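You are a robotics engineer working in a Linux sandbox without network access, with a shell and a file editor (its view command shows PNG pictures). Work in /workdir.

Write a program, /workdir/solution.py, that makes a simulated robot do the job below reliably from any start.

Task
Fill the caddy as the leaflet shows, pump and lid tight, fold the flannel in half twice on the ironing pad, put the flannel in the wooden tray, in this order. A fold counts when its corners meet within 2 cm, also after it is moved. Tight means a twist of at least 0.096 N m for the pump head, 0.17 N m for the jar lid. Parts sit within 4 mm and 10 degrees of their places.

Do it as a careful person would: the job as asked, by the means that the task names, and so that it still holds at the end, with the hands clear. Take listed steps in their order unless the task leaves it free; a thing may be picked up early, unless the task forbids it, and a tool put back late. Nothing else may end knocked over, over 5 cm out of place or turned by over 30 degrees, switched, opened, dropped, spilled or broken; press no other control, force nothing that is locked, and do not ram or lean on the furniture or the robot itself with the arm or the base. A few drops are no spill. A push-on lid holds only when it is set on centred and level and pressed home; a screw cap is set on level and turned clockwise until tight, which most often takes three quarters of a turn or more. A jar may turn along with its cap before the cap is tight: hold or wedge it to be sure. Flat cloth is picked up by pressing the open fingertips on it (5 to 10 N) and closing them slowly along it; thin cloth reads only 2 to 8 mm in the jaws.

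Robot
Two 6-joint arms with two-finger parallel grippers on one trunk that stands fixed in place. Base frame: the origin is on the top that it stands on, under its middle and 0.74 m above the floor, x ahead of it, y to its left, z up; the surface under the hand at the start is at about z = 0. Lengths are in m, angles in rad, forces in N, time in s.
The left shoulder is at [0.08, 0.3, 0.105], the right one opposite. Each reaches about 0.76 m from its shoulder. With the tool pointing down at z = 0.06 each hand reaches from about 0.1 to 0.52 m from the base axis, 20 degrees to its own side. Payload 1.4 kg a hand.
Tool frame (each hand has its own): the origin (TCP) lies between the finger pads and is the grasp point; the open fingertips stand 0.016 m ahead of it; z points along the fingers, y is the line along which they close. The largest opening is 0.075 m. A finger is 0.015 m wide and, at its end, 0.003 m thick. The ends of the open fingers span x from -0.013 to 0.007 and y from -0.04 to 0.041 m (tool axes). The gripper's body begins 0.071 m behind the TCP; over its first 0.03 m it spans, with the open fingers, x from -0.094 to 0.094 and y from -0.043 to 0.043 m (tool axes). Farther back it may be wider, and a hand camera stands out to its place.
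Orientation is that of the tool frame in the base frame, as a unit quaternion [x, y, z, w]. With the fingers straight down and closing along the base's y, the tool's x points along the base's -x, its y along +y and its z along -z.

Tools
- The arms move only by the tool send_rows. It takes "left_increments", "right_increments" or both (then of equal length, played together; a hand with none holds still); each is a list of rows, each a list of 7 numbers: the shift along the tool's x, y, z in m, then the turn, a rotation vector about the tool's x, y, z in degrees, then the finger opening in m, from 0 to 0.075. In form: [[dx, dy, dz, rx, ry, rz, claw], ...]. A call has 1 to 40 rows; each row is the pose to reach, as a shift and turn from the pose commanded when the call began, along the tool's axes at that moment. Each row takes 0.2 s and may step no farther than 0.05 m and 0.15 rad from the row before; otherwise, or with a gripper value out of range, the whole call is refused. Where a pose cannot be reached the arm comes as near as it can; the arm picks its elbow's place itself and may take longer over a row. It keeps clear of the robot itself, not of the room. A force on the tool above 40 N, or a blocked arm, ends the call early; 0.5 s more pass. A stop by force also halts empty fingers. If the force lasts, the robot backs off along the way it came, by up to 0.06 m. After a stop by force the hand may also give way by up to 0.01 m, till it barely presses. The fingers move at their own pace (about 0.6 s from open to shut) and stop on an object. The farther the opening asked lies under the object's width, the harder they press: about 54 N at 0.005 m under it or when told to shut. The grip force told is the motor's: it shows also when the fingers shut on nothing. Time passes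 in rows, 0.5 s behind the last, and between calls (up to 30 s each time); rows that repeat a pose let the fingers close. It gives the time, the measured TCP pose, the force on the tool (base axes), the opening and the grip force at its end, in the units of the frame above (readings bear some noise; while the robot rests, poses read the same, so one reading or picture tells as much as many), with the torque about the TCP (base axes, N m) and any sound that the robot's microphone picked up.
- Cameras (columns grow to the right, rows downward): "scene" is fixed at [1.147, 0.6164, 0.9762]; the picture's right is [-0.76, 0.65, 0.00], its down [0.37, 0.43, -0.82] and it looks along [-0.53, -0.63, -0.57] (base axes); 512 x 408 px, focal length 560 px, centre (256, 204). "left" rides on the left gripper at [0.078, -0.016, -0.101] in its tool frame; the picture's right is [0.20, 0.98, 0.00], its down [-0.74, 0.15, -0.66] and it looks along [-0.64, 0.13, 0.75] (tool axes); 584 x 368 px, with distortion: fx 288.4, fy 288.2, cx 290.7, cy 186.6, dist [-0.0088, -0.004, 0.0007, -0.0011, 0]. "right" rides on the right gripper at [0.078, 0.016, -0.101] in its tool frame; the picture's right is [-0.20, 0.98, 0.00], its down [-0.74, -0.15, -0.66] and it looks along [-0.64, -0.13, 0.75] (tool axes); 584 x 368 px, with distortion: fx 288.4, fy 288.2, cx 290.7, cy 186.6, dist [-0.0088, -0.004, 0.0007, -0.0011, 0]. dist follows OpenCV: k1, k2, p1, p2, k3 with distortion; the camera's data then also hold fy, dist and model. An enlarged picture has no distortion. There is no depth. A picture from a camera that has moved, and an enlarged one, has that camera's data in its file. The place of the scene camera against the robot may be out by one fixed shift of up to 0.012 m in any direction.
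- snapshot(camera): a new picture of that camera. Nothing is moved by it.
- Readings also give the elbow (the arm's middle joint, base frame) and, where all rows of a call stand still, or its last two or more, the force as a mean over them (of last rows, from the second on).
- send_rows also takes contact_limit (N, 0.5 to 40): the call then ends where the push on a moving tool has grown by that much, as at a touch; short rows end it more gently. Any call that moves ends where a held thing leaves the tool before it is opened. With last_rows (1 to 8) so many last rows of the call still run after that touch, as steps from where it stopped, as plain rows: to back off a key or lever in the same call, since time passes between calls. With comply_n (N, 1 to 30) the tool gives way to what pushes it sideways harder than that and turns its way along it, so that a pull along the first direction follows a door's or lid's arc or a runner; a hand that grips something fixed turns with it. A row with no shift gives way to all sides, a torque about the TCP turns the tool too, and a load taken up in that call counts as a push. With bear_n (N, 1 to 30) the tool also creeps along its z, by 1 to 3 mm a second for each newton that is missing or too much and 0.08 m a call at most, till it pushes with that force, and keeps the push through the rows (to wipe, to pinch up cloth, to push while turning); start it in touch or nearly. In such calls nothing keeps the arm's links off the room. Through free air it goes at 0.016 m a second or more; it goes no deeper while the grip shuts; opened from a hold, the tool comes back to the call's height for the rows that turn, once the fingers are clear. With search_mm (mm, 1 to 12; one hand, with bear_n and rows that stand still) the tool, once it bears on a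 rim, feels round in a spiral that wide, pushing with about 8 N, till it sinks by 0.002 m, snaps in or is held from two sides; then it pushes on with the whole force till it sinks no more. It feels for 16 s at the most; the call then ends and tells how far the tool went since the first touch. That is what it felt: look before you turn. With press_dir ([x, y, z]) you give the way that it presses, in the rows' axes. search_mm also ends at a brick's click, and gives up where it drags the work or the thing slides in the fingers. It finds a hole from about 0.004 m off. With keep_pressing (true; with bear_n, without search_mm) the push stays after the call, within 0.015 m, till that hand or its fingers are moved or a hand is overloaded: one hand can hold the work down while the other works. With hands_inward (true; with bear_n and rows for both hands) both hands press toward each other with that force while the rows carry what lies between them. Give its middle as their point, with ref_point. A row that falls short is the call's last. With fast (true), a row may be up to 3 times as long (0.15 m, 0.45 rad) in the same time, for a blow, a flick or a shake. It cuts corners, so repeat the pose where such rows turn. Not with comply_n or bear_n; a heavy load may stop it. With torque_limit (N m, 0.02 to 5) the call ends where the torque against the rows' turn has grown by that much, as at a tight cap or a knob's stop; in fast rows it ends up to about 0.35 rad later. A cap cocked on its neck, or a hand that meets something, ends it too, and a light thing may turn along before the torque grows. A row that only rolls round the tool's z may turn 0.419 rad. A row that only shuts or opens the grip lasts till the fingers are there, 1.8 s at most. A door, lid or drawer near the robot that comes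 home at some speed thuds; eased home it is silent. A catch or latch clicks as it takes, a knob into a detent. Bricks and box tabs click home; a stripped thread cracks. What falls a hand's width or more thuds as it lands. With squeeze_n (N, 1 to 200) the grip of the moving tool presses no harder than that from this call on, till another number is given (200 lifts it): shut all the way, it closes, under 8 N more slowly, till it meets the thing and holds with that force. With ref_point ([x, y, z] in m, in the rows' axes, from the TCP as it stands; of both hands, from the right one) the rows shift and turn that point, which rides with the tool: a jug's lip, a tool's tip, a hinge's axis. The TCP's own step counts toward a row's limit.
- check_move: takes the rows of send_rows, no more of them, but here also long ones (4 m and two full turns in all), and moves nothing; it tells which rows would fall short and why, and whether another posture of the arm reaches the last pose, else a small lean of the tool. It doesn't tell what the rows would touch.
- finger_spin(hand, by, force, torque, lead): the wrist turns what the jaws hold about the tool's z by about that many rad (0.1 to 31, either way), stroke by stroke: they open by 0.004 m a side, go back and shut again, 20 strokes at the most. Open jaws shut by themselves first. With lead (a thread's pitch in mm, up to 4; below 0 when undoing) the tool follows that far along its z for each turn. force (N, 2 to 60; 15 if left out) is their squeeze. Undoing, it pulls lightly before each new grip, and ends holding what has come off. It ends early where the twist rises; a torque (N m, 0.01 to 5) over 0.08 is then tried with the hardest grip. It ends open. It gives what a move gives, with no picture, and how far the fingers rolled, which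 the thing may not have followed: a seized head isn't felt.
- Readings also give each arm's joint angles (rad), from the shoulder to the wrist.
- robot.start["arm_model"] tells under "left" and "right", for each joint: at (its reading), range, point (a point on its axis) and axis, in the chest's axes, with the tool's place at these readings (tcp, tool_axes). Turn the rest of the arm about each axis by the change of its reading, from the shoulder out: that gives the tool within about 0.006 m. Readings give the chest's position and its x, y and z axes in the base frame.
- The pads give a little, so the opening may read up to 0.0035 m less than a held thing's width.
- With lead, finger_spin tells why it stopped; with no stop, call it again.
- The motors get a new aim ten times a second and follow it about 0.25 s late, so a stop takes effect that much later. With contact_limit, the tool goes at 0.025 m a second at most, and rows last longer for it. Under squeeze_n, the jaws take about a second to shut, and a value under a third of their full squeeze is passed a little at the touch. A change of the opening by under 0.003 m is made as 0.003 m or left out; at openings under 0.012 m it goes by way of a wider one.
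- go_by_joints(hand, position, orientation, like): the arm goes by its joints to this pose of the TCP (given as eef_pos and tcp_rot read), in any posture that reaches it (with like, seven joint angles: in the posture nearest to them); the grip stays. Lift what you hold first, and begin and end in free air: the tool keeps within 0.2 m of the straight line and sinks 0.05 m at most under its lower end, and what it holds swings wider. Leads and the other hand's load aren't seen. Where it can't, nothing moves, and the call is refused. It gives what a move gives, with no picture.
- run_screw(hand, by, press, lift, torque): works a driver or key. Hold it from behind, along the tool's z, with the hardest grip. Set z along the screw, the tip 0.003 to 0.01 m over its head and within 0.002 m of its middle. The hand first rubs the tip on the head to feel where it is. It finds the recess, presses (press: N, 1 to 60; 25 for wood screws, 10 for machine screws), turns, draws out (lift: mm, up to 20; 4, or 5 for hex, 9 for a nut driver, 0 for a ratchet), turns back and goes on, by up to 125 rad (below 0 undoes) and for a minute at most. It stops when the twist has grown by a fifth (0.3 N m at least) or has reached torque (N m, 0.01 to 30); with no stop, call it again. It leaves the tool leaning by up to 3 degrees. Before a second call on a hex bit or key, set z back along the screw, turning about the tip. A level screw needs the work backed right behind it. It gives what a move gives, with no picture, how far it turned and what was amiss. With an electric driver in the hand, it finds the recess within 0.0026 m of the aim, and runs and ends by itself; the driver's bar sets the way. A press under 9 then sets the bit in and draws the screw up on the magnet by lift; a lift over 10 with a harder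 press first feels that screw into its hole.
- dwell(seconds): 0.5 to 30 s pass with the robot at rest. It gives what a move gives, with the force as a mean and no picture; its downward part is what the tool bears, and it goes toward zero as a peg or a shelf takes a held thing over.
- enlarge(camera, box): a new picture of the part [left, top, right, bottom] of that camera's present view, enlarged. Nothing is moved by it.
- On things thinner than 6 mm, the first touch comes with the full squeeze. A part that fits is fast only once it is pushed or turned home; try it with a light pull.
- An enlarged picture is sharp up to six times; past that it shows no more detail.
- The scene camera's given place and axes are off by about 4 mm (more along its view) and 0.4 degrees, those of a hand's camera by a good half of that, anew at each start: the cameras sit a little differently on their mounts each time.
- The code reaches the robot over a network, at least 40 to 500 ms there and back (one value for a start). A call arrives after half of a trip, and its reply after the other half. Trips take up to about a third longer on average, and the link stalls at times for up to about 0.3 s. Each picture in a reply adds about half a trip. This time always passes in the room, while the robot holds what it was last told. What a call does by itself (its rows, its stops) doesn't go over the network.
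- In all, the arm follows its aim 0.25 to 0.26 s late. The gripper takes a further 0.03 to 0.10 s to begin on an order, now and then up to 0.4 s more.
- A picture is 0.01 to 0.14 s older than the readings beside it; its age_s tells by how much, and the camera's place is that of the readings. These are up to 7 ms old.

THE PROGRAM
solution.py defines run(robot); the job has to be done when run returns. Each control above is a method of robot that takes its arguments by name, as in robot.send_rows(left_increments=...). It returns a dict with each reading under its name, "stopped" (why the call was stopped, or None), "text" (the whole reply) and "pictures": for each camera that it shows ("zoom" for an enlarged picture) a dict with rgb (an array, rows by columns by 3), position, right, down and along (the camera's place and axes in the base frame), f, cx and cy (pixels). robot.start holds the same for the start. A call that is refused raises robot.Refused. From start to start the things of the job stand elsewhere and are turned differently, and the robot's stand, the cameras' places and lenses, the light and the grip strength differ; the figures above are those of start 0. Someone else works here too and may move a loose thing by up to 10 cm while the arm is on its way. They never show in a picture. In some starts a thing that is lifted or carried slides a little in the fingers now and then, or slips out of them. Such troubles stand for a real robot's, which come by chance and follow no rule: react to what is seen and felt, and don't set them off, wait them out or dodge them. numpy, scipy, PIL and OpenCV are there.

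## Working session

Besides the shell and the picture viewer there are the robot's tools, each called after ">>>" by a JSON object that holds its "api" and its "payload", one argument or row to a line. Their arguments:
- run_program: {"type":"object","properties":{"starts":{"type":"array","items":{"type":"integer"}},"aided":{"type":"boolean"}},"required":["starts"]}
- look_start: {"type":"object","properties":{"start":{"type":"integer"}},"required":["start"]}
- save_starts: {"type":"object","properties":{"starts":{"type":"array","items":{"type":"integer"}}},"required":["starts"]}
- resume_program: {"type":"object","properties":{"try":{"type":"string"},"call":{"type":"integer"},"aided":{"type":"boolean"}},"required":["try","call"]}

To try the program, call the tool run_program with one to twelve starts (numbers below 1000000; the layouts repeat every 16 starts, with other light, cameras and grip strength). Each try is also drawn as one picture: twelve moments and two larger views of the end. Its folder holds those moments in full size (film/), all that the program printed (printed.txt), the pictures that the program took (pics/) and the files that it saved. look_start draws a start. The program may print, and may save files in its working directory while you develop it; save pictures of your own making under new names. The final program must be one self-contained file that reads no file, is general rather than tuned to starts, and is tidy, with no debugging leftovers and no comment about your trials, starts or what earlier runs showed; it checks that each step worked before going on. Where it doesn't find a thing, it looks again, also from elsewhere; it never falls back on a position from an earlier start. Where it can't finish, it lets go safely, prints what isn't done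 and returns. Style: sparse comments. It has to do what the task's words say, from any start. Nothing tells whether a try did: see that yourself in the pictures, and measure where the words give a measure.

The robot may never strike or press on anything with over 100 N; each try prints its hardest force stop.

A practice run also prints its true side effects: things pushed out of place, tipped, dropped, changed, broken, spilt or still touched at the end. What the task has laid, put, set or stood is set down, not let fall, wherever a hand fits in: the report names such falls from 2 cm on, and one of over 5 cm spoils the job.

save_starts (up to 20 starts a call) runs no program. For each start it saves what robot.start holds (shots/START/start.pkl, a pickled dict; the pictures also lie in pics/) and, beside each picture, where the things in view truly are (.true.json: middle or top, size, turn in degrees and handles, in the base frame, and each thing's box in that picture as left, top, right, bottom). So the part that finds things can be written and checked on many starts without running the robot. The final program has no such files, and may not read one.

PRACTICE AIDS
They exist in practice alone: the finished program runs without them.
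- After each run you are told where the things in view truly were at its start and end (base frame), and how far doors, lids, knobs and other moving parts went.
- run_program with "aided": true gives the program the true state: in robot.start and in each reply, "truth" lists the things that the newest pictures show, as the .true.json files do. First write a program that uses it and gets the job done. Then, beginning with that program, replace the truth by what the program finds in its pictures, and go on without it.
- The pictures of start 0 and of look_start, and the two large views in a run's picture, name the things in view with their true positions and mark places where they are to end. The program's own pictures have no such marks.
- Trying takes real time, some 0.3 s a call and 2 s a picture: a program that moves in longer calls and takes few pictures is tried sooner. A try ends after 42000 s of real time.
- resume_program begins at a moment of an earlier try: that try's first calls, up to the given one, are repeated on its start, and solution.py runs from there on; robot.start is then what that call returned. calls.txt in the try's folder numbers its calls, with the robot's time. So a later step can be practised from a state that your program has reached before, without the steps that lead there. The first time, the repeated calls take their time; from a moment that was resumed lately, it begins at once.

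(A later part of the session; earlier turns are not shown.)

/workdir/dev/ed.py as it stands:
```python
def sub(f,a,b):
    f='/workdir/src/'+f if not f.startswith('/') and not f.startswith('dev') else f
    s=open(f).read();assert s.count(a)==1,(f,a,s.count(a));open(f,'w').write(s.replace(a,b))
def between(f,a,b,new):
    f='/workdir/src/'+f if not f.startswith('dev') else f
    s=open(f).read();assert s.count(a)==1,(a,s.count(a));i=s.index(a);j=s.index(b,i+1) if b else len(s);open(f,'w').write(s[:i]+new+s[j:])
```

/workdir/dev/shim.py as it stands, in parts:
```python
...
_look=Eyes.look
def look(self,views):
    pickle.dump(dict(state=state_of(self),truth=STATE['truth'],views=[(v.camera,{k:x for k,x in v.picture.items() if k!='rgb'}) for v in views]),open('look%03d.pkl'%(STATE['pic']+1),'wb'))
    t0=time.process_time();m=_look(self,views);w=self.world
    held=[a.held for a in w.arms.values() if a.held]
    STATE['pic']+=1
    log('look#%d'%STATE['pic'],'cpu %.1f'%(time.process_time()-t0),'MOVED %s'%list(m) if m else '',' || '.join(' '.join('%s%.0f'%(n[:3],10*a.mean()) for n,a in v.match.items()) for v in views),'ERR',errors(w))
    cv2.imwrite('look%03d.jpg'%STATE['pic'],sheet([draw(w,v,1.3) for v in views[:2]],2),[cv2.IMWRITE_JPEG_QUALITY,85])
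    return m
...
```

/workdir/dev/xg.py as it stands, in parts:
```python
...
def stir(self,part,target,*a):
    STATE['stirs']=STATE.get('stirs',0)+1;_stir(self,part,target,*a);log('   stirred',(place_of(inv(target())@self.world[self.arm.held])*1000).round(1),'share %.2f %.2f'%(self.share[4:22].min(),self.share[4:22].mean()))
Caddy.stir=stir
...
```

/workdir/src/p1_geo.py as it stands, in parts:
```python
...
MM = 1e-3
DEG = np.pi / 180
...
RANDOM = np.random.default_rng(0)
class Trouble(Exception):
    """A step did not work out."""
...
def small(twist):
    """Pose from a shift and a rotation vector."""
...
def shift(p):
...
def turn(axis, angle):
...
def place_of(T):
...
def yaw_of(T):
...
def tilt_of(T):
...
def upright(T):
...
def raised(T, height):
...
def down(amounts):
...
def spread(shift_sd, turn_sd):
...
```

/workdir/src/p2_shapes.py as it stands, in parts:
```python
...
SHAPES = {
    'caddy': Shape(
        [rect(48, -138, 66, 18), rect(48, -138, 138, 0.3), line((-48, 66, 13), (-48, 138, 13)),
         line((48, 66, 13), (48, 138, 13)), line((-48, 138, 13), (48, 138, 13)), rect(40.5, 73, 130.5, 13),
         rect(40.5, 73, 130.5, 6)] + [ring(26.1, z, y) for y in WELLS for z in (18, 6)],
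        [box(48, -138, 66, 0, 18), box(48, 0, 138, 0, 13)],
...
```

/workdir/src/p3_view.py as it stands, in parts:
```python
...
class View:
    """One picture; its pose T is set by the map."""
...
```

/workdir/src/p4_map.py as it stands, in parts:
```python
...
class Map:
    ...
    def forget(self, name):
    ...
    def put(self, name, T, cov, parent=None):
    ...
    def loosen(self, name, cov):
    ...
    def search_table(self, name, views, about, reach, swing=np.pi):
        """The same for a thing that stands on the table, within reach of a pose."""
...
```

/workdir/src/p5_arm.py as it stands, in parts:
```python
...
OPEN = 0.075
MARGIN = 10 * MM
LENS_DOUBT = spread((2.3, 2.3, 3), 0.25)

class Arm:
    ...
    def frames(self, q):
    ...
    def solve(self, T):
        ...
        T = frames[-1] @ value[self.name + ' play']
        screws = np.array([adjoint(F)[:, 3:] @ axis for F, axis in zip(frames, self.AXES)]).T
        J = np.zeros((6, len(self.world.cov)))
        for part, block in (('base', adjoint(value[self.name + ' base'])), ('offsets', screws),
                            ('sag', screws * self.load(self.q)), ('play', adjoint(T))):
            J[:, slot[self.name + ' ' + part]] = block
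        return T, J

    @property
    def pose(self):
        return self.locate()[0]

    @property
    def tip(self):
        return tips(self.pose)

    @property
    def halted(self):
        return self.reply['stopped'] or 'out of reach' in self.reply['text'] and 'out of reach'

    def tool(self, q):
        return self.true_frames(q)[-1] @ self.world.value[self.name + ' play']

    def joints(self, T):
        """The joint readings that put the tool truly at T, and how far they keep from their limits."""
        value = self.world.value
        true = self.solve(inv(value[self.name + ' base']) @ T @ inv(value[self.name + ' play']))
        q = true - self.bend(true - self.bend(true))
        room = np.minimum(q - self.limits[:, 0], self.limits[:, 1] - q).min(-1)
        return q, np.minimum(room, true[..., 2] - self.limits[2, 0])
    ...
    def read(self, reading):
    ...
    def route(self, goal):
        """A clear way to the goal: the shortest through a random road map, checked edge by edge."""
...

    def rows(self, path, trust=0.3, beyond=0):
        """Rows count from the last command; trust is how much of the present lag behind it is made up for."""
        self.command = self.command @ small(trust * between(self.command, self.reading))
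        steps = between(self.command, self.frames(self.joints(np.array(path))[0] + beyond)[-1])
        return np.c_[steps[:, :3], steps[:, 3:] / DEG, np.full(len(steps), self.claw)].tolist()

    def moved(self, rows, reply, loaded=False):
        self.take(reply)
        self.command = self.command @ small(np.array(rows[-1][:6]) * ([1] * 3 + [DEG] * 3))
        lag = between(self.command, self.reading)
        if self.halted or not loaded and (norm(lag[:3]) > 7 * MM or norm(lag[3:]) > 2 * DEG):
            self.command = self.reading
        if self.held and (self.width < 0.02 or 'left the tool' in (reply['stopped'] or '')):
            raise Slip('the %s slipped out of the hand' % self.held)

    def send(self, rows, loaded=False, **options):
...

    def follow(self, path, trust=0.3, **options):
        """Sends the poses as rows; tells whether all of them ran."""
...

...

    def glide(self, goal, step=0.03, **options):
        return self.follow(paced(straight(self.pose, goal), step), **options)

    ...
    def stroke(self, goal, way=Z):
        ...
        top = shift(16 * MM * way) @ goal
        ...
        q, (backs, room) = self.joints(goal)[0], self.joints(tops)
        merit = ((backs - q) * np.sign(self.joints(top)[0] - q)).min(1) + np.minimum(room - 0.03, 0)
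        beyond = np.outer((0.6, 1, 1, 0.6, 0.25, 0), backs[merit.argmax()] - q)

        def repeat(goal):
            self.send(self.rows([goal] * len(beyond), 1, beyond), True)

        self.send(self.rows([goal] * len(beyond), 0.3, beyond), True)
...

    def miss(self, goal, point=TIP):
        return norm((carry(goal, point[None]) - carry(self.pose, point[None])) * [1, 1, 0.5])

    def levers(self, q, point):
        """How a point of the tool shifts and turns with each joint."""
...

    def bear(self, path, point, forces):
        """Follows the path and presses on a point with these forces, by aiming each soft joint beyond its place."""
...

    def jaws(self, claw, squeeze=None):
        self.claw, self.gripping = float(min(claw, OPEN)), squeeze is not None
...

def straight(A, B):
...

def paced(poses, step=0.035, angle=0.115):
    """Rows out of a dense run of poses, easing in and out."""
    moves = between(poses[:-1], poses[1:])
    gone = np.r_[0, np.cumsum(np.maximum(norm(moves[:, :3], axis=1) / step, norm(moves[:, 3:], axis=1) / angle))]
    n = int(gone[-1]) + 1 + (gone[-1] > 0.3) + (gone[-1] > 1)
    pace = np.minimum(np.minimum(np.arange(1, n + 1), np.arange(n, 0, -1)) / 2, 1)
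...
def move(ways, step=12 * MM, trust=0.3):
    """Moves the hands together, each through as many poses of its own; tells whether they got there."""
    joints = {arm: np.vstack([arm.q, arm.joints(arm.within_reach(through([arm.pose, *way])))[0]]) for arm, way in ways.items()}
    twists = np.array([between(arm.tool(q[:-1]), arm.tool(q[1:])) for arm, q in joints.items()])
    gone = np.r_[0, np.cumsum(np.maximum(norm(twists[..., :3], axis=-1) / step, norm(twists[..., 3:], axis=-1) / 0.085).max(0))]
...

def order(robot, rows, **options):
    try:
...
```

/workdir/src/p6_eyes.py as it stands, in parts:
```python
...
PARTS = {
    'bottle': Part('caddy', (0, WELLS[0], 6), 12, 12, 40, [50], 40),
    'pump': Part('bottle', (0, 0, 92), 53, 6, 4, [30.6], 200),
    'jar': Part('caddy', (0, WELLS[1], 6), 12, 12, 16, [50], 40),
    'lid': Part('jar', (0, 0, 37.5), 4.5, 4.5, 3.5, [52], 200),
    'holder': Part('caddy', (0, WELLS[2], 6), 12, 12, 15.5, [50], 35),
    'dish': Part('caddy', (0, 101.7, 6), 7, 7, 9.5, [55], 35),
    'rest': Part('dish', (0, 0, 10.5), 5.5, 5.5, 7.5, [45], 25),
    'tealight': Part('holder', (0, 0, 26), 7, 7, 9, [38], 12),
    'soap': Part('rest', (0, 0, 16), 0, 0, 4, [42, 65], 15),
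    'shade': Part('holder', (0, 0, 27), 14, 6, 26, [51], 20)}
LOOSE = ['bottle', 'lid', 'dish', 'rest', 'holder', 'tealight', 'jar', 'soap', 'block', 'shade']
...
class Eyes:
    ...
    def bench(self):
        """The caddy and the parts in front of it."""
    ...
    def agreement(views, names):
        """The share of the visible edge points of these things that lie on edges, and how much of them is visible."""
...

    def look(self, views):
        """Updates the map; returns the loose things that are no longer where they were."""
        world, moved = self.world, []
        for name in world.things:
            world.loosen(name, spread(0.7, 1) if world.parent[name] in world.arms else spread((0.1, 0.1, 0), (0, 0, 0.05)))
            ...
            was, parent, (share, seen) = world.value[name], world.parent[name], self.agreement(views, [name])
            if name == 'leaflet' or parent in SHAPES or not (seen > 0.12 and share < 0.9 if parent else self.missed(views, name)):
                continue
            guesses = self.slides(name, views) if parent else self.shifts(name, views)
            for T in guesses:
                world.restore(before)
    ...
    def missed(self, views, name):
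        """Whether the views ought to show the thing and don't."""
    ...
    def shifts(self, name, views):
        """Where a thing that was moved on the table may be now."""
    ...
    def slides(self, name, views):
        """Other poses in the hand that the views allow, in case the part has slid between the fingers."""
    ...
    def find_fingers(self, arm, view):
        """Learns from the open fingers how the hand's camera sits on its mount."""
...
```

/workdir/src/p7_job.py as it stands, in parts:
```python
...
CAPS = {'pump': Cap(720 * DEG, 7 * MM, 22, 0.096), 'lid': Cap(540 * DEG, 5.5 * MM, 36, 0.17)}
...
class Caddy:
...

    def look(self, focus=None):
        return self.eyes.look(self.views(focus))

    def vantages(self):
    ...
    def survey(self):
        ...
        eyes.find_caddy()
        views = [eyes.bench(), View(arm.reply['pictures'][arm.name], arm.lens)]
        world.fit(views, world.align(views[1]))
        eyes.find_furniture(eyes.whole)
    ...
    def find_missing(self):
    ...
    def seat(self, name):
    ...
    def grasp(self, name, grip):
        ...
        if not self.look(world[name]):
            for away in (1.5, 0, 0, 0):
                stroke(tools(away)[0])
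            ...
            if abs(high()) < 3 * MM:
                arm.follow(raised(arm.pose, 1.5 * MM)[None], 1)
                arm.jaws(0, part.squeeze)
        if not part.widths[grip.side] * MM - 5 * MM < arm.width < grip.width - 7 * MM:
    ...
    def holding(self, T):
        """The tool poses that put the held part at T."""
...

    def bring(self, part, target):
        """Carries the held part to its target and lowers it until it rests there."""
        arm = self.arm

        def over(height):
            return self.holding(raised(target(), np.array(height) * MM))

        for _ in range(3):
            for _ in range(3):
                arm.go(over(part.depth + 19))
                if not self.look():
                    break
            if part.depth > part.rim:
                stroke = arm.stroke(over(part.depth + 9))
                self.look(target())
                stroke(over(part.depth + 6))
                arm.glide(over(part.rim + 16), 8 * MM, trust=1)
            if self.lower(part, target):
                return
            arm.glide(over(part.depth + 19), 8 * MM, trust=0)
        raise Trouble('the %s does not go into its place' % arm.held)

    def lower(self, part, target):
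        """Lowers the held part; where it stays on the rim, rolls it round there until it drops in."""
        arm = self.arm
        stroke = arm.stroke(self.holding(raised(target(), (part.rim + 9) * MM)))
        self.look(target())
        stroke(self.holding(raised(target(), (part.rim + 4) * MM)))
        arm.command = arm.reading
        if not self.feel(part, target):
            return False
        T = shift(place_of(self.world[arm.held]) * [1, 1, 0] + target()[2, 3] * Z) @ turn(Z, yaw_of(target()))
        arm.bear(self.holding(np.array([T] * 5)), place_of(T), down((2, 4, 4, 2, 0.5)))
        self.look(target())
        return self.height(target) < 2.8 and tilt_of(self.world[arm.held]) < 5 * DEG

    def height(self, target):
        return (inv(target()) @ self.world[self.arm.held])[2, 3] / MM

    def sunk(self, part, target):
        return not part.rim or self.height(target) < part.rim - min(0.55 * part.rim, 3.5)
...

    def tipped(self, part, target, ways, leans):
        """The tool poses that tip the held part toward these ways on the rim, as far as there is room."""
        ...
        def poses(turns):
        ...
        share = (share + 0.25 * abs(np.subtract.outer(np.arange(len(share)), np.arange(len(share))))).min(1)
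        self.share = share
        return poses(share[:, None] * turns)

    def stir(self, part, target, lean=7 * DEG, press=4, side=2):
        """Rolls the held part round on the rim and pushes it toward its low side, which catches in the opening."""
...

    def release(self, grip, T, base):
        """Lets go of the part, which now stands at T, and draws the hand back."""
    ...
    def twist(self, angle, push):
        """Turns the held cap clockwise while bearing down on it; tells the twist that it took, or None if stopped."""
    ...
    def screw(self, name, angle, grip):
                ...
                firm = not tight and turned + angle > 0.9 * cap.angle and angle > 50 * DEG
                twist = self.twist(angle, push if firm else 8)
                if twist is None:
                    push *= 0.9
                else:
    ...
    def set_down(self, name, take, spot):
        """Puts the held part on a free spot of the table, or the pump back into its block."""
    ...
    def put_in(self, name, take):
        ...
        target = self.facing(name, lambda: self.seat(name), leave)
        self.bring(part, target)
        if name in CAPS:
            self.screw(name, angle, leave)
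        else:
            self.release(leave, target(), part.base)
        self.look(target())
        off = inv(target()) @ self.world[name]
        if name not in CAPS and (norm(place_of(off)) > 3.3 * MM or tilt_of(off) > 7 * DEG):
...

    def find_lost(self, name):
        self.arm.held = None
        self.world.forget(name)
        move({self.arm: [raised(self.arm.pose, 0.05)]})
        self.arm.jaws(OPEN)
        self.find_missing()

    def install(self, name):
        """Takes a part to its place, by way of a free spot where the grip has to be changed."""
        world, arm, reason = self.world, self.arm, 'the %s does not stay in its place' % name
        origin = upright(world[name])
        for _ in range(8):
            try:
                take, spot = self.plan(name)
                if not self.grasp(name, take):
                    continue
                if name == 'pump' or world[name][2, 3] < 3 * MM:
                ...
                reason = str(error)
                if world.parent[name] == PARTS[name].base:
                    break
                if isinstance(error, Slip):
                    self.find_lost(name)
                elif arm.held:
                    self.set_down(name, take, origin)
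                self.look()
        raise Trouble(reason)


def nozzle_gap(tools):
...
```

```bash
cd /workdir; cat > /tmp/e5.py <<'E'
exec(open('/workdir/dev/ed.py').read())
sub('p5_arm.py',"spread((2.3, 2.3, 3), 0.25)","spread((2, 2, 3.5), 0.25)")
between('p5_arm.py',"    def rows(self","    def moved(",'''    @property
    def lag(self):
        """How far friction holds the joints back from their aims."""
        return np.clip(self.solve(self.command) - self.q, -DEG, DEG)

    def trust(self, share):
        """Rows count from the last command, which is not told; takes it to lie that much nearer to the reading."""
        self.command = self.command @ small(share * between(self.command, self.reading))

    def rows(self, aims):
        steps = between(self.command, self.frames(aims)[-1])
        return np.c_[steps[:, :3], steps[:, 3:] / DEG, np.full(len(steps), self.claw)].tolist()

''')
between('p5_arm.py',"    def follow(self","    def glide(",'''    def drive(self, aims, loaded=False):
        """Sends joint aims as rows, with more between them where a step is too long; tells whether all of them ran."""
        aims = np.vstack([self.solve(self.command), aims])
        counts = lengths(self.frames(aims)[-1], 0.045, 0.135).astype(int) + 1
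        aims = np.vstack([np.linspace(a, b, count + 1)[1:] for a, b, count in zip(aims, aims[1:], counts)])
        return all(self.send(self.rows(aims[i:i + 40]), loaded) for i in range(0, len(aims), 40))

    def follow(self, path, trust=0.3):
        self.trust(trust)
        return self.drive(self.joints(path)[0])

    def go(self, goal):
        for _ in range(3):
            if self.follow(self.route(goal)) or self.miss(goal) < 6 * MM:
                return
            if self.reply['stopped']:
                break
        raise Trouble('the %s hand was stopped on its way: %s' % (self.name, self.halted))

''')
sub('p5_arm.py',"    def glide(self, goal, step=0.03, **options):\n        return self.follow(paced(straight(self.pose, goal), step), **options)","    def glide(self, goal, step=0.03, trust=0.3):\n        return self.follow(paced(straight(self.pose, goal), step), trust)")
between('p5_arm.py',"        beyond = np.outer((0.6","    def miss(",'''        beyond = np.outer((0.6, 1, 1, 0.6, 0.25, 0), backs[merit.argmax()] - q)
        self.drive(q + beyond, True)
        return lambda goal: self.drive(self.joints(goal)[0] + beyond + self.lag, True)

''')
between('p5_arm.py',"    def bear(self","    def jaws(",'''    def bear(self, path, point, forces, lag=0):
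        """Follows the path and presses on a point with these forces, by aiming each soft joint beyond its place."""
        q = self.joints(path)[0]
        beyond = (self.levers(q, point)[..., :3] * forces[:, None]).sum(-1) / self.STIFFNESS
        return self.drive(q + lag + beyond / np.maximum(abs(beyond).max(1, keepdims=True) / 0.34, 1), True)

''')
sub('p5_arm.py','''    moves = between(poses[:-1], poses[1:])
    gone = np.r_[0, np.cumsum(np.maximum(norm(moves[:, :3], axis=1) / step, norm(moves[:, 3:], axis=1) / angle))]
''','''    gone = np.r_[0, np.cumsum(lengths(poses, step, angle))]
''')
sub('p5_arm.py',"def paced(",'''def lengths(poses, step, angle):
    """From pose to pose, how many rows of that size it takes."""
    moves = between(poses[:-1], poses[1:])
    return np.maximum(norm(moves[:, :3], axis=1) / step, norm(moves[:, 3:], axis=1) / angle)


def paced(''')
between('p5_arm.py',"    twists = np.array([between(arm.tool","def order(",'''    gone = np.r_[0, np.cumsum(np.max([lengths(arm.tool(q), step, 0.085) for arm, q in joints.items()], 0))]
    marks = np.linspace(0, gone[-1], int(gone[-1]) + 2)[1:]
    for arm in ways:
        arm.trust(trust)
    return all(play({arm: np.transpose([np.interp(marks[i:i + 40], gone, angle) for angle in q.T]) for arm, q in joints.items()})
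               for i in range(0, len(marks), 40))


def play(aims):
    rows = {arm: arm.rows(aims[arm]) for arm in aims}
    reply = order(next(iter(rows)).robot, rows)
    for arm in rows:
        arm.moved(rows[arm], reply)
    return not arm.halted


''')
sub('p7_job.py',"                arm.follow(raised(arm.pose, 1.5 * MM)[None], 1)\n","")
sub('p7_job.py',"for away in (1.5, 0, 0, 0):","for away in (1, 0, 0, 0):")
sub('p7_job.py',"        views = [eyes.bench(), View(arm.reply['pictures'][arm.name], arm.lens)]\n",'''        for each in world.arms.values():
            eyes.find_fingers(each, View(each.reply['pictures'][each.name], each.lens))
        views = [eyes.bench(), View(arm.reply['pictures'][arm.name], arm.lens)]
''')
sub('p7_job.py','''    def look(self, focus=None):
        return self.eyes.look(self.views(focus))
''','''    def look(self, focus=None, pushed=None):
        return self.eyes.look(self.views(focus), pushed)
''')
between('p7_job.py',"    def bring(self","    def tipped(",'''    def bring(self, part, target):
        """Carries the held part to its target and lowers it until it rests there."""
        arm = self.arm

        def over(height):
            return self.holding(raised(target(), height * MM))

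        for _ in range(3):
            arm.go(over(part.depth + 19))
            if not self.look():
                break
        if part.depth > part.rim:
            stroke = arm.stroke(over(part.depth + 9))
            self.look(target())
            stroke(over(part.depth + 6))
            arm.drive(arm.joints(paced(straight(arm.pose, over(part.rim + 14)), 8 * MM))[0] + arm.lag, True)
        for _ in range(4):
            stroke = arm.stroke(over(part.rim + 9))
            self.look(target())
            stroke(over(part.rim + 4))
            if self.lower(part, target):
                return
            arm.glide(raised(arm.pose, 8 * MM), 4 * MM, 0)
        raise Trouble('the %s does not go into its place' % arm.held)

    def lower(self, part, target):
        """Presses the held part down; where it stays on the rim, rolls it round there until it drops in."""
        world, arm = self.world, self.arm

        def height():
            return (inv(target()) @ world[arm.held])[2, 3] / MM

        def press(T, forces, lag=0):
            path = raised(T, np.linspace(0, min(target()[2, 3] - T[2, 3], 0), len(forces)))
            arm.bear(self.holding(path), place_of(target()), down(forces), lag)

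        press(raised(target(), (part.rim + 2) * MM), (0, 0.5, 1, 2, 3, 3), arm.lag)
        for lean in (7, 9, 5, None):
            if not part.rim or height() < part.rim - min(0.55 * part.rim, 3.5):
                press(upright(world[arm.held]), (3, 4, 4, 4, 2, 0))
                self.look(target(), 'caddy')
                if height() < 2.8 and tilt_of(world[arm.held]) < 5 * DEG:
                    return True
            if not (part.rim and lean):
                return False
            self.stir(part, target, lean * DEG)
            self.look(target(), 'caddy')

''')
sub('p7_job.py',"        self.share = share\n","")
between('p7_job.py',"    def stir(self","    def release(",'''    def stir(self, part, target, lean):
        """Rolls the held part round on the rim and pushes it toward its low side, which catches in the opening."""
        ways = turn(Z, RANDOM.uniform(0, 7) + 0.4 * np.arange(34))[:, :3, 0]
        size = np.interp(np.arange(34), (-1, 3, 20, 31), (0, 1, 1, 0))
        forces = 2.2 * np.sqrt(size)[:, None] * ways + down([4.5] * 32 + [3, 1])
        self.arm.bear(raised(self.tipped(part, target, ways, lean * size), -2 * MM), place_of(target()) + part.rim * MM * Z, forces)

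''')
sub('p7_job.py',"        self.bring(part, target)\n        if name in CAPS:",'''        try:
            self.bring(part, target)
        except Trouble:
            if name == 'pump' and norm(place_of(inv(target()) @ self.world[name])) < 40 * MM:
                self.release(leave, self.world[name], part.base)
            raise
        if name in CAPS:''')
sub('p7_job.py',"                twist = self.twist(angle, push if firm else 8)\n","                twist = self.twist(angle, push if firm else 8)\n                world.loosen('caddy', spread((1, 1, 0), (0, 0, 0.4)))\n")
between('p7_job.py',"    def find_lost(self","    def install(",'''    def find_lost(self, name):
        """Looks for a part that has left the hand, in its place if it was near that, else on the table."""
        world, arm = self.world, self.arm
        arm.held, seat = None, self.seat(name)
        near = norm(place_of(world[name]) - place_of(seat)) < 30 * MM
        world.put(name, shift(place_of(seat)) @ turn(Z, yaw_of(world[name])), spread(2, 3), PARTS[name].base)
        arm.jaws(min(PARTS[name].widths[0] * MM + 8 * MM, OPEN))
        move({arm: [raised(arm.pose, 0.05)]})
        arm.jaws(OPEN)
        views = self.views(seat)
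        self.eyes.look(views)
        if not near or self.eyes.agreement(views, [name])[0] < 0.55:
            world.forget(name)
            self.find_missing()

''')
sub('p7_job.py','''                if world.parent[name] == PARTS[name].base:
                    break
                if isinstance(error, Slip):
                    self.find_lost(name)
                elif arm.held:
                    self.set_down(name, take, origin)
                self.look()
''','''                if isinstance(error, Slip):
                    self.find_lost(name)
                elif name in CAPS and world.parent[name] == PARTS[name].base:
                    break
                elif arm.held:
                    self.set_down(name, take, origin)
                self.look()
''')
sub('p6_eyes.py','''    def look(self, views):
        """Updates the map; returns the loose things that are no longer where they were."""
        world, moved = self.world, []
''','''    def look(self, views, pushed=None):
        """Updates the map; returns the loose things that are no longer where they were."""
        world, moved = self.world, []
        if pushed:
            world.loosen(pushed, spread((2, 2, 0), (0, 0, 0.7)))
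''')
sub('p6_eyes.py','''            if name == 'leaflet' or parent in SHAPES or not (seen > 0.12 and share < 0.9 if parent else self.missed(views, name)):
                continue
            guesses = self.slides(name, views) if parent else self.shifts(name, views)
''','''            if parent in world.arms and seen > 0.12 and share < 0.9:
                guesses = self.slides(name, views)
            elif name == pushed and share < 0.8:
                guesses = [world.search_table(name, views, world[name], 0.012, 0.05)[0]]
            elif not parent and name != 'leaflet' and self.missed(views, name):
                guesses = self.shifts(name, views)
            else:
                continue
''')
sub('p6_eyes.py',"7.5, [45], 25)","7.5, [45], 35)")
sub('p6_eyes.py',"26, [51], 20)","26, [51], 25)")
sub('dev/shim.py',"def look(self,views):","def look(self,views,pushed=None):")
sub('dev/shim.py',"m=_look(self,views)","m=_look(self,views,pushed)")
sub('dev/xg.py',",'share %.2f %.2f'%(self.share[4:22].min(),self.share[4:22].mean()))",")")
E
python /tmp/e5.py; cat src/p8_cloth.py
```

```text
# ---------------------------------------------------------------- the flannel
# u runs away from the robot and v to its left, both along the cloth's sides.

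SIDE = 0.282
SPAN = 0.207
SKEW = 0
DRAG = 0.05


def heading(direction):
    return np.arctan2(direction[1], direction[0])


def at_height(p, z):
    return p * [1, 1, 0] + z * MM * Z


def arc(A, B):
    """Poses that carry a hem over from A to B without dragging the cloth below."""
    shares = np.linspace(0, 1, 7)[1:, None]
    shares = 0.6 * shares + 0.2 * (1 - np.cos(np.pi * shares))
    rise = 0.035 * (np.sin(np.pi * shares) + 1 - abs(2 * shares - 1))
    return posed(A @ small(shares * between(A, B)), tips(A) + shares * (tips(B) - tips(A)) + rise * Z)


class Outline:
    """The flannel's outline in a view, where no arm is in front of it."""

    def __init__(self, view):
        fine = cv2.resize(view.purple, None, fx=2, fy=2, interpolation=cv2.INTER_CUBIC)
        if not view.cloth.any():
            raise Trouble('the flannel is not in sight')
        level = max(0.3 * np.median(view.purple[view.cloth]), 0.05)
        patches = cv2.findContours((fine > level).astype(np.uint8), cv2.RETR_EXTERNAL, cv2.CHAIN_APPROX_NONE)[0]
        least = max([1000] + [0.15 * cv2.contourArea(patch) for patch in patches])
        patches = [(patch[:, 0] - 0.5) / 2 for patch in patches if cv2.contourArea(patch) > least]
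        if not patches:
            raise Trouble('the flannel is not in sight')
        uv = np.array([np.vstack([np.roll(patch, k, 0) for patch in patches]) for k in (0, 6, -6)])
        self.eye, self.open = place_of(view.T), ~view.look_up(view.covered, uv[0])
        self.rays = np.dstack([(uv - view.centre) / view.f, np.ones(uv.shape[:2])]) @ view.T[:3, :3].T

    def points(self, z):
        return self.eye + self.rays * (z * MM - self.eye[2]) / self.rays[..., 2:]

    def extent(self, u, z):
        """The least rectangle round it: its middle, its axis nearest to u, and its sizes along and across that."""
        P = self.points(z)[0, self.open | (self.open.mean() < 0.3)]
        angle = cv2.minAreaRect(P[:, :2].astype(np.float32) / MM)[2] * DEG
        axes = turn(Z, heading(u) + wrap(angle - heading(u), np.pi / 2))[:3, :3]
        P = P @ axes
        return axes @ (P.min(0) + P.max(0)) / 2, axes[:, 0], np.ptp(P, axis=0)[:2]

    def beyond(self, point, outward, low, high, reach=0.035):
        """How far outward of the point the side beside it lies; a side that faces the camera shows its low edge."""
        P = self.points(low if (self.eye - point) @ outward > 0 else high) - point
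        beside = (abs(P[0] @ np.cross(Z, outward)) < 15 * MM) & (abs(P[0] @ outward) < reach)
        beside &= self.open & (abs(unit(P[1] - P[2]) @ outward) < 0.5)
        return np.median(P[0, beside] @ outward) if beside.sum() > 10 else 0

    def corner(self, guess, inward, insets, high, reach=0.035):
        """A corner near the guess, from where its two sides lie at these distances from it."""
        for _ in range(2):
            for a, b, inset in zip(inward, inward[::-1], insets):
                guess = guess - a * self.beyond(guess + inset * MM * b, -a, 23.5, high, reach)
        return at_height(guess, 0)


class Flannel:
    """Folds the flannel toward the robot with both hands, then from left to right, and takes it to the tray."""

    def __init__(self, world, eyes, right, left):
        self.world, self.eyes, self.right, self.left = world, eyes, right, left
        self.u = X

    @property
    def axes(self):
        return self.u, np.cross(Z, self.u)

    def look(self, arm):
        self.eyes.look([self.eyes.hand(arm), self.eyes.around(self.world['pad'], 0.19)])

    def outline(self, *names):
        corners = [carry(self.world[name], 1.15 * SHAPES[name].points) for name in names]
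        view = self.eyes.zoom(np.vstack(corners + [points + 0.04 * Z for points in corners]))
        self.world.aim(view)
        return Outline(view)

    def level(self, arm, p, yaw, room=0.25):
        """Fingertips level at p and closing across the bearing yaw, as upright as the joints allow."""
        poses = posed(aimed(heading(self.u) + yaw * DEG, np.arange(0, 46, 2) * DEG), p)
        rooms = [arm.joints(poses @ shift(side * Y))[1] for side in (-0.03, 0, 0.03)]
        return poses[np.minimum(np.min(rooms, 0), room).argmax()]

    def hover(self, arm, T, width):
        """Looks from over a pose, which tells how the arm errs there."""
        arm.claw, arm.gripping = width, False
        arm.go(arm.within_reach(raised(T, 0.04)[None])[0])
        self.look(arm)

    def pinch(self, arm, T, width, inner, force, least):
        """Presses the open fingertips on the cloth and shuts them; the finger on the inner side keeps its place."""
        def press(rows):
            return arm.send(rows, bear_n=force, press_dir=(-arm.command[2, :3]).tolist(), squeeze_n=40)

        for force in (force, force + 1, force + 3):
            arm.glide(raised(T, 7 * MM), 8 * MM)
            arm.settle(raised(T, 6 * MM), END, 0.7 * MM, 2)
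            press([[0] * 6 + [width]] * 8)
            arm.claw, arm.gripping = 0, True
            for _ in range(5):
                way = inner @ arm.command[:3, :3] / 2
                claws = np.r_[np.arange(arm.width - 8 * MM, 13 * MM, -8 * MM), 0, 0, 0]
                shifts = np.outer(arm.width + 8 * MM - np.maximum(claws - 8 * MM, 6 * MM), way)
                if press(np.c_[shifts, 0 * shifts, claws].tolist()):
                    break
            if arm.width > least * MM:
                return
            arm.jaws(width)
            arm.glide(raised(arm.pose, 0.025))
            arm.command = arm.reading
        raise Trouble('the %s hand gets no hold of the flannel' % arm.name)

    @staticmethod
    def carry(ways, step=12 * MM, settle=0):
        arrived = move(ways, step)
        for _ in range(settle):
            if arrived and max(norm(tips(way[-1]) - arm.tip) for arm, way in ways.items()) > 1.5 * MM:
                arrived = move({arm: [posed(arm.pose, tips(way[-1]))] for arm, way in ways.items()}, trust=0.9)
        if not arrived or min(arm.width for arm in ways) < MM:
            raise Trouble('the flannel was not carried through: %s' % (next(iter(ways)).halted or 'it slipped'))

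    def lift(self, arms, height):
        self.carry({arm: [raised(arm.pose, height)] for arm in arms})
        for arm in arms:
            arm.command = arm.reading

    @staticmethod
    def let_go(arms, width, back):
        for arm in arms:
            arm.claw, arm.gripping = width, False
        play({arm: [arm.pose] * 3 for arm in arms})
        for arm in arms:
            move({arm: [raised(arm.pose @ shift(-away * Z), up) for away, up in ((0.03, 0.003), (back, 0.04))]})

    def stand_clear(self):
        for arm, spot, yaw in ((self.left, (0.19, 0, 0), 0), (self.right, (0.14, -0.04, 0), -40)):
            rest = posed(aimed(yaw * DEG, 0), at_height(arm.foot + spot, 125))
            if norm(arm.tip - tips(rest)) > 0.03:
                arm.go(arm.within_reach(rest[None])[0])

    def far_grips(self):
        """The right hand takes the far side next to its corner, the left hand takes its corner on the diagonal."""
        corners = carry(self.world['flannel'], CORNERS * MM) + 25 * MM * Z
        self.u = unit(np.cross(corners[2] - corners[3], Z))
        u, v = self.axes
        return (leaned(self.level(self.right, corners[0] + 43 * MM * v - 16 * MM * u, -90, 0.05), -u, 3),
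                self.level(self.left, corners[1] - 21.5 * MM * unit(u + v), -45)), corners

    def near_grips(self, middle, held):
        """Where the hands lay the far corners on the near ones; they lean so that the corners flop outward."""
        u, v = self.axes
        spots = [middle + (length + short * MM) * u + aside * MM * v for length, short, aside in zip(held, (0, 5), (SKEW - 91, SKEW + 114))]
        tools = [posed(aimed(heading(u) - yaw * DEG, 0), at_height(p, 42)) for p, yaw in zip(spots, (90, 135))]
        return [leaned(T, T[:3, 1], 40) for T in tools]

    def first_fold(self):
        arms = right, left = self.right, self.left
        widths = 57 * MM, 67 * MM
        for i, arm in enumerate(arms):
            near = self.far_grips()[1][2:].mean(0)
            pull = np.clip(0.225 - near[0], 0.03, 0.07)
            self.hover(arm, self.near_grips(near + pull * self.u, (0.043, 0.035))[i], 0.05)
            self.hover(arm, self.far_grips()[0][i], widths[i])
        grips, (u, v) = self.far_grips()[0], self.axes
        self.world.forget('flannel')
        self.pinch(left, grips[1], widths[1], -unit(u + v), 6, 1.5)
        self.pinch(right, grips[0], widths[0], -u, 6, 1.5)
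        self.lift(arms, 12 * MM)
        slack = SPAN - (left.tip - right.tip) @ v
        taut = {arm: shift(4 * MM * Z + side * slack / 2 * v) @ arm.pose for arm, side in zip(arms, (-1, 1))}
        self.carry({arm: [T, shift(pull * u + 4 * MM * v + 8 * MM * Z) @ T] for arm, T in taut.items()}, settle=1)
        outline = self.outline('pad')
        near = [outline.corner(arm.tip - length * MM * u - side * inset * MM * v, (u, side * v), (22, 22), 27.3, 0.015)
                for arm, length, inset, side in zip(arms, (238.5, 247.5), (38, 35), (1, -1))]
        self.u = unit(np.cross(near[1] - near[0], Z))
        goals = self.near_grips(np.mean(near, 0), [SIDE - (arm.tip - p) @ self.u for arm, p in zip(arms, near)])
        self.carry({arm: [shift(15 * MM * Z - 20 * MM * u) @ arm.pose] for arm in arms})
        self.carry({arm: arc(arm.pose, goal) for arm, goal in zip(arms, goals)}, 15 * MM, 2)
        self.let_go(arms, 0.03, 0.036)

    def second_fold(self, outline, middle, size):
        arm, (u, v) = self.right, self.axes
        ends = [outline.corner(middle - size[0] / 2 * u - side * size[1] / 2 * v, (u, side * v), insets, 32.5)
                for side, insets in ((1, (22, 25)), (-1, (45, 50)))]
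        self.u = unit(np.cross(ends[1] - ends[0], Z))
        u, v = self.axes

        def landing(end, held):
            return leaned(posed(aimed(heading(u), 0), at_height(end + 0.05 * u - (held - 4 * MM) * v, 50)), -v, 45)

        self.hover(arm, landing(ends[1] - 0.03 * v, 0.055), 0.05)
        grip = leaned(self.level(arm, at_height(ends[0] + 0.05 * u + 0.022 * v, 31), 0), v, 6)
        self.hover(arm, grip, OPEN)
        self.pinch(arm, grip, OPEN, v, 8, 5)
        self.lift([arm], 12 * MM)
        self.carry({arm: [shift(0.01 * Z - DRAG * v) @ arm.pose]})
        outline = self.outline('pad')
        end = outline.corner(ends[1] + ((arm.tip - ends[1]) @ v + 0.232) * v - 0.015 * u, (u, -v), (45, 50), 32)
        goal = landing(end, SIDE - (end - arm.tip) @ v)
        self.carry({arm: [shift(15 * MM * Z + 20 * MM * v) @ arm.pose]})
        self.carry({arm: arc(arm.pose, goal)}, 15 * MM, 2)
        self.let_go([arm], 0.03, 0.07)

    def to_tray(self, outline):
        """Lifts the stack by its open end, where all layers are held, and trails it down into the tray."""
        arm, (u, v) = self.left, self.axes
        end = outline.corner(outline.extent(u, 39)[0] - 0.072 * (u - v), (u, -v), (40, 40), 45)
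        grip = leaned(posed(aimed(heading(u), 0), at_height(end + 0.04 * u - 25 * MM * v, 40)), -v, 28)
        self.hover(arm, grip, 0.07)
        self.pinch(arm, grip, 0.07, -v, 8, 6.5)
        self.carry({arm: [shift(0.03 * Z + 0.015 * v) @ arm.pose]})
        arm.command = arm.reading
        tray = self.world['tray']
        self.u = turn(Z, heading(u) + wrap(yaw_of(tray) - heading(u), np.pi / 2))[:3, 0]

        def over_tray(along, z, lean):
            p = at_height(place_of(tray) - 0.03 * self.u + along * MM * self.axes[1], z)
            return leaned(posed(aimed(heading(self.u), 0), p), -self.axes[1], lean)

        up = posed(leaned(arm.pose, -v, 15), at_height(arm.tip + 0.08 * v, 150))
        self.carry({arm: [up, over_tray(-45, 160, 35)]}, 18 * MM)
        self.carry({arm: [over_tray(*key) for key in ((-45, 120, 35), (-10, 80, 35), (22, 45, 27), (35, 22, 20))]}, 11 * MM)
        self.let_go([arm], 0.05, 0.05)

    def finish(self):
        """Does whichever step the flannel's outline calls for, till it lies folded in the tray."""
        world = self.world
        for _ in range(6):
            self.stand_clear()
            self.eyes.look([self.eyes.hand(self.right), self.eyes.scene()])
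            outline = self.outline('pad', 'tray')
            middle = outline.extent(self.u, 25)[0]
            place = min(('pad', 'tray'), key=lambda name: norm(place_of(world[name]) - middle))
            outline = self.outline(place)
            middle, self.u, size = outline.extent(self.u, 30 if place == 'pad' else 25)
            if place == 'tray':
                return
            elif size.min() > 0.22:
                self.first_fold()
            elif size.max() > 0.22:
                self.second_fold(outline, middle, size)
            else:
                self.to_tray(outline)
        raise Trouble('the flannel is not in the tray')
```

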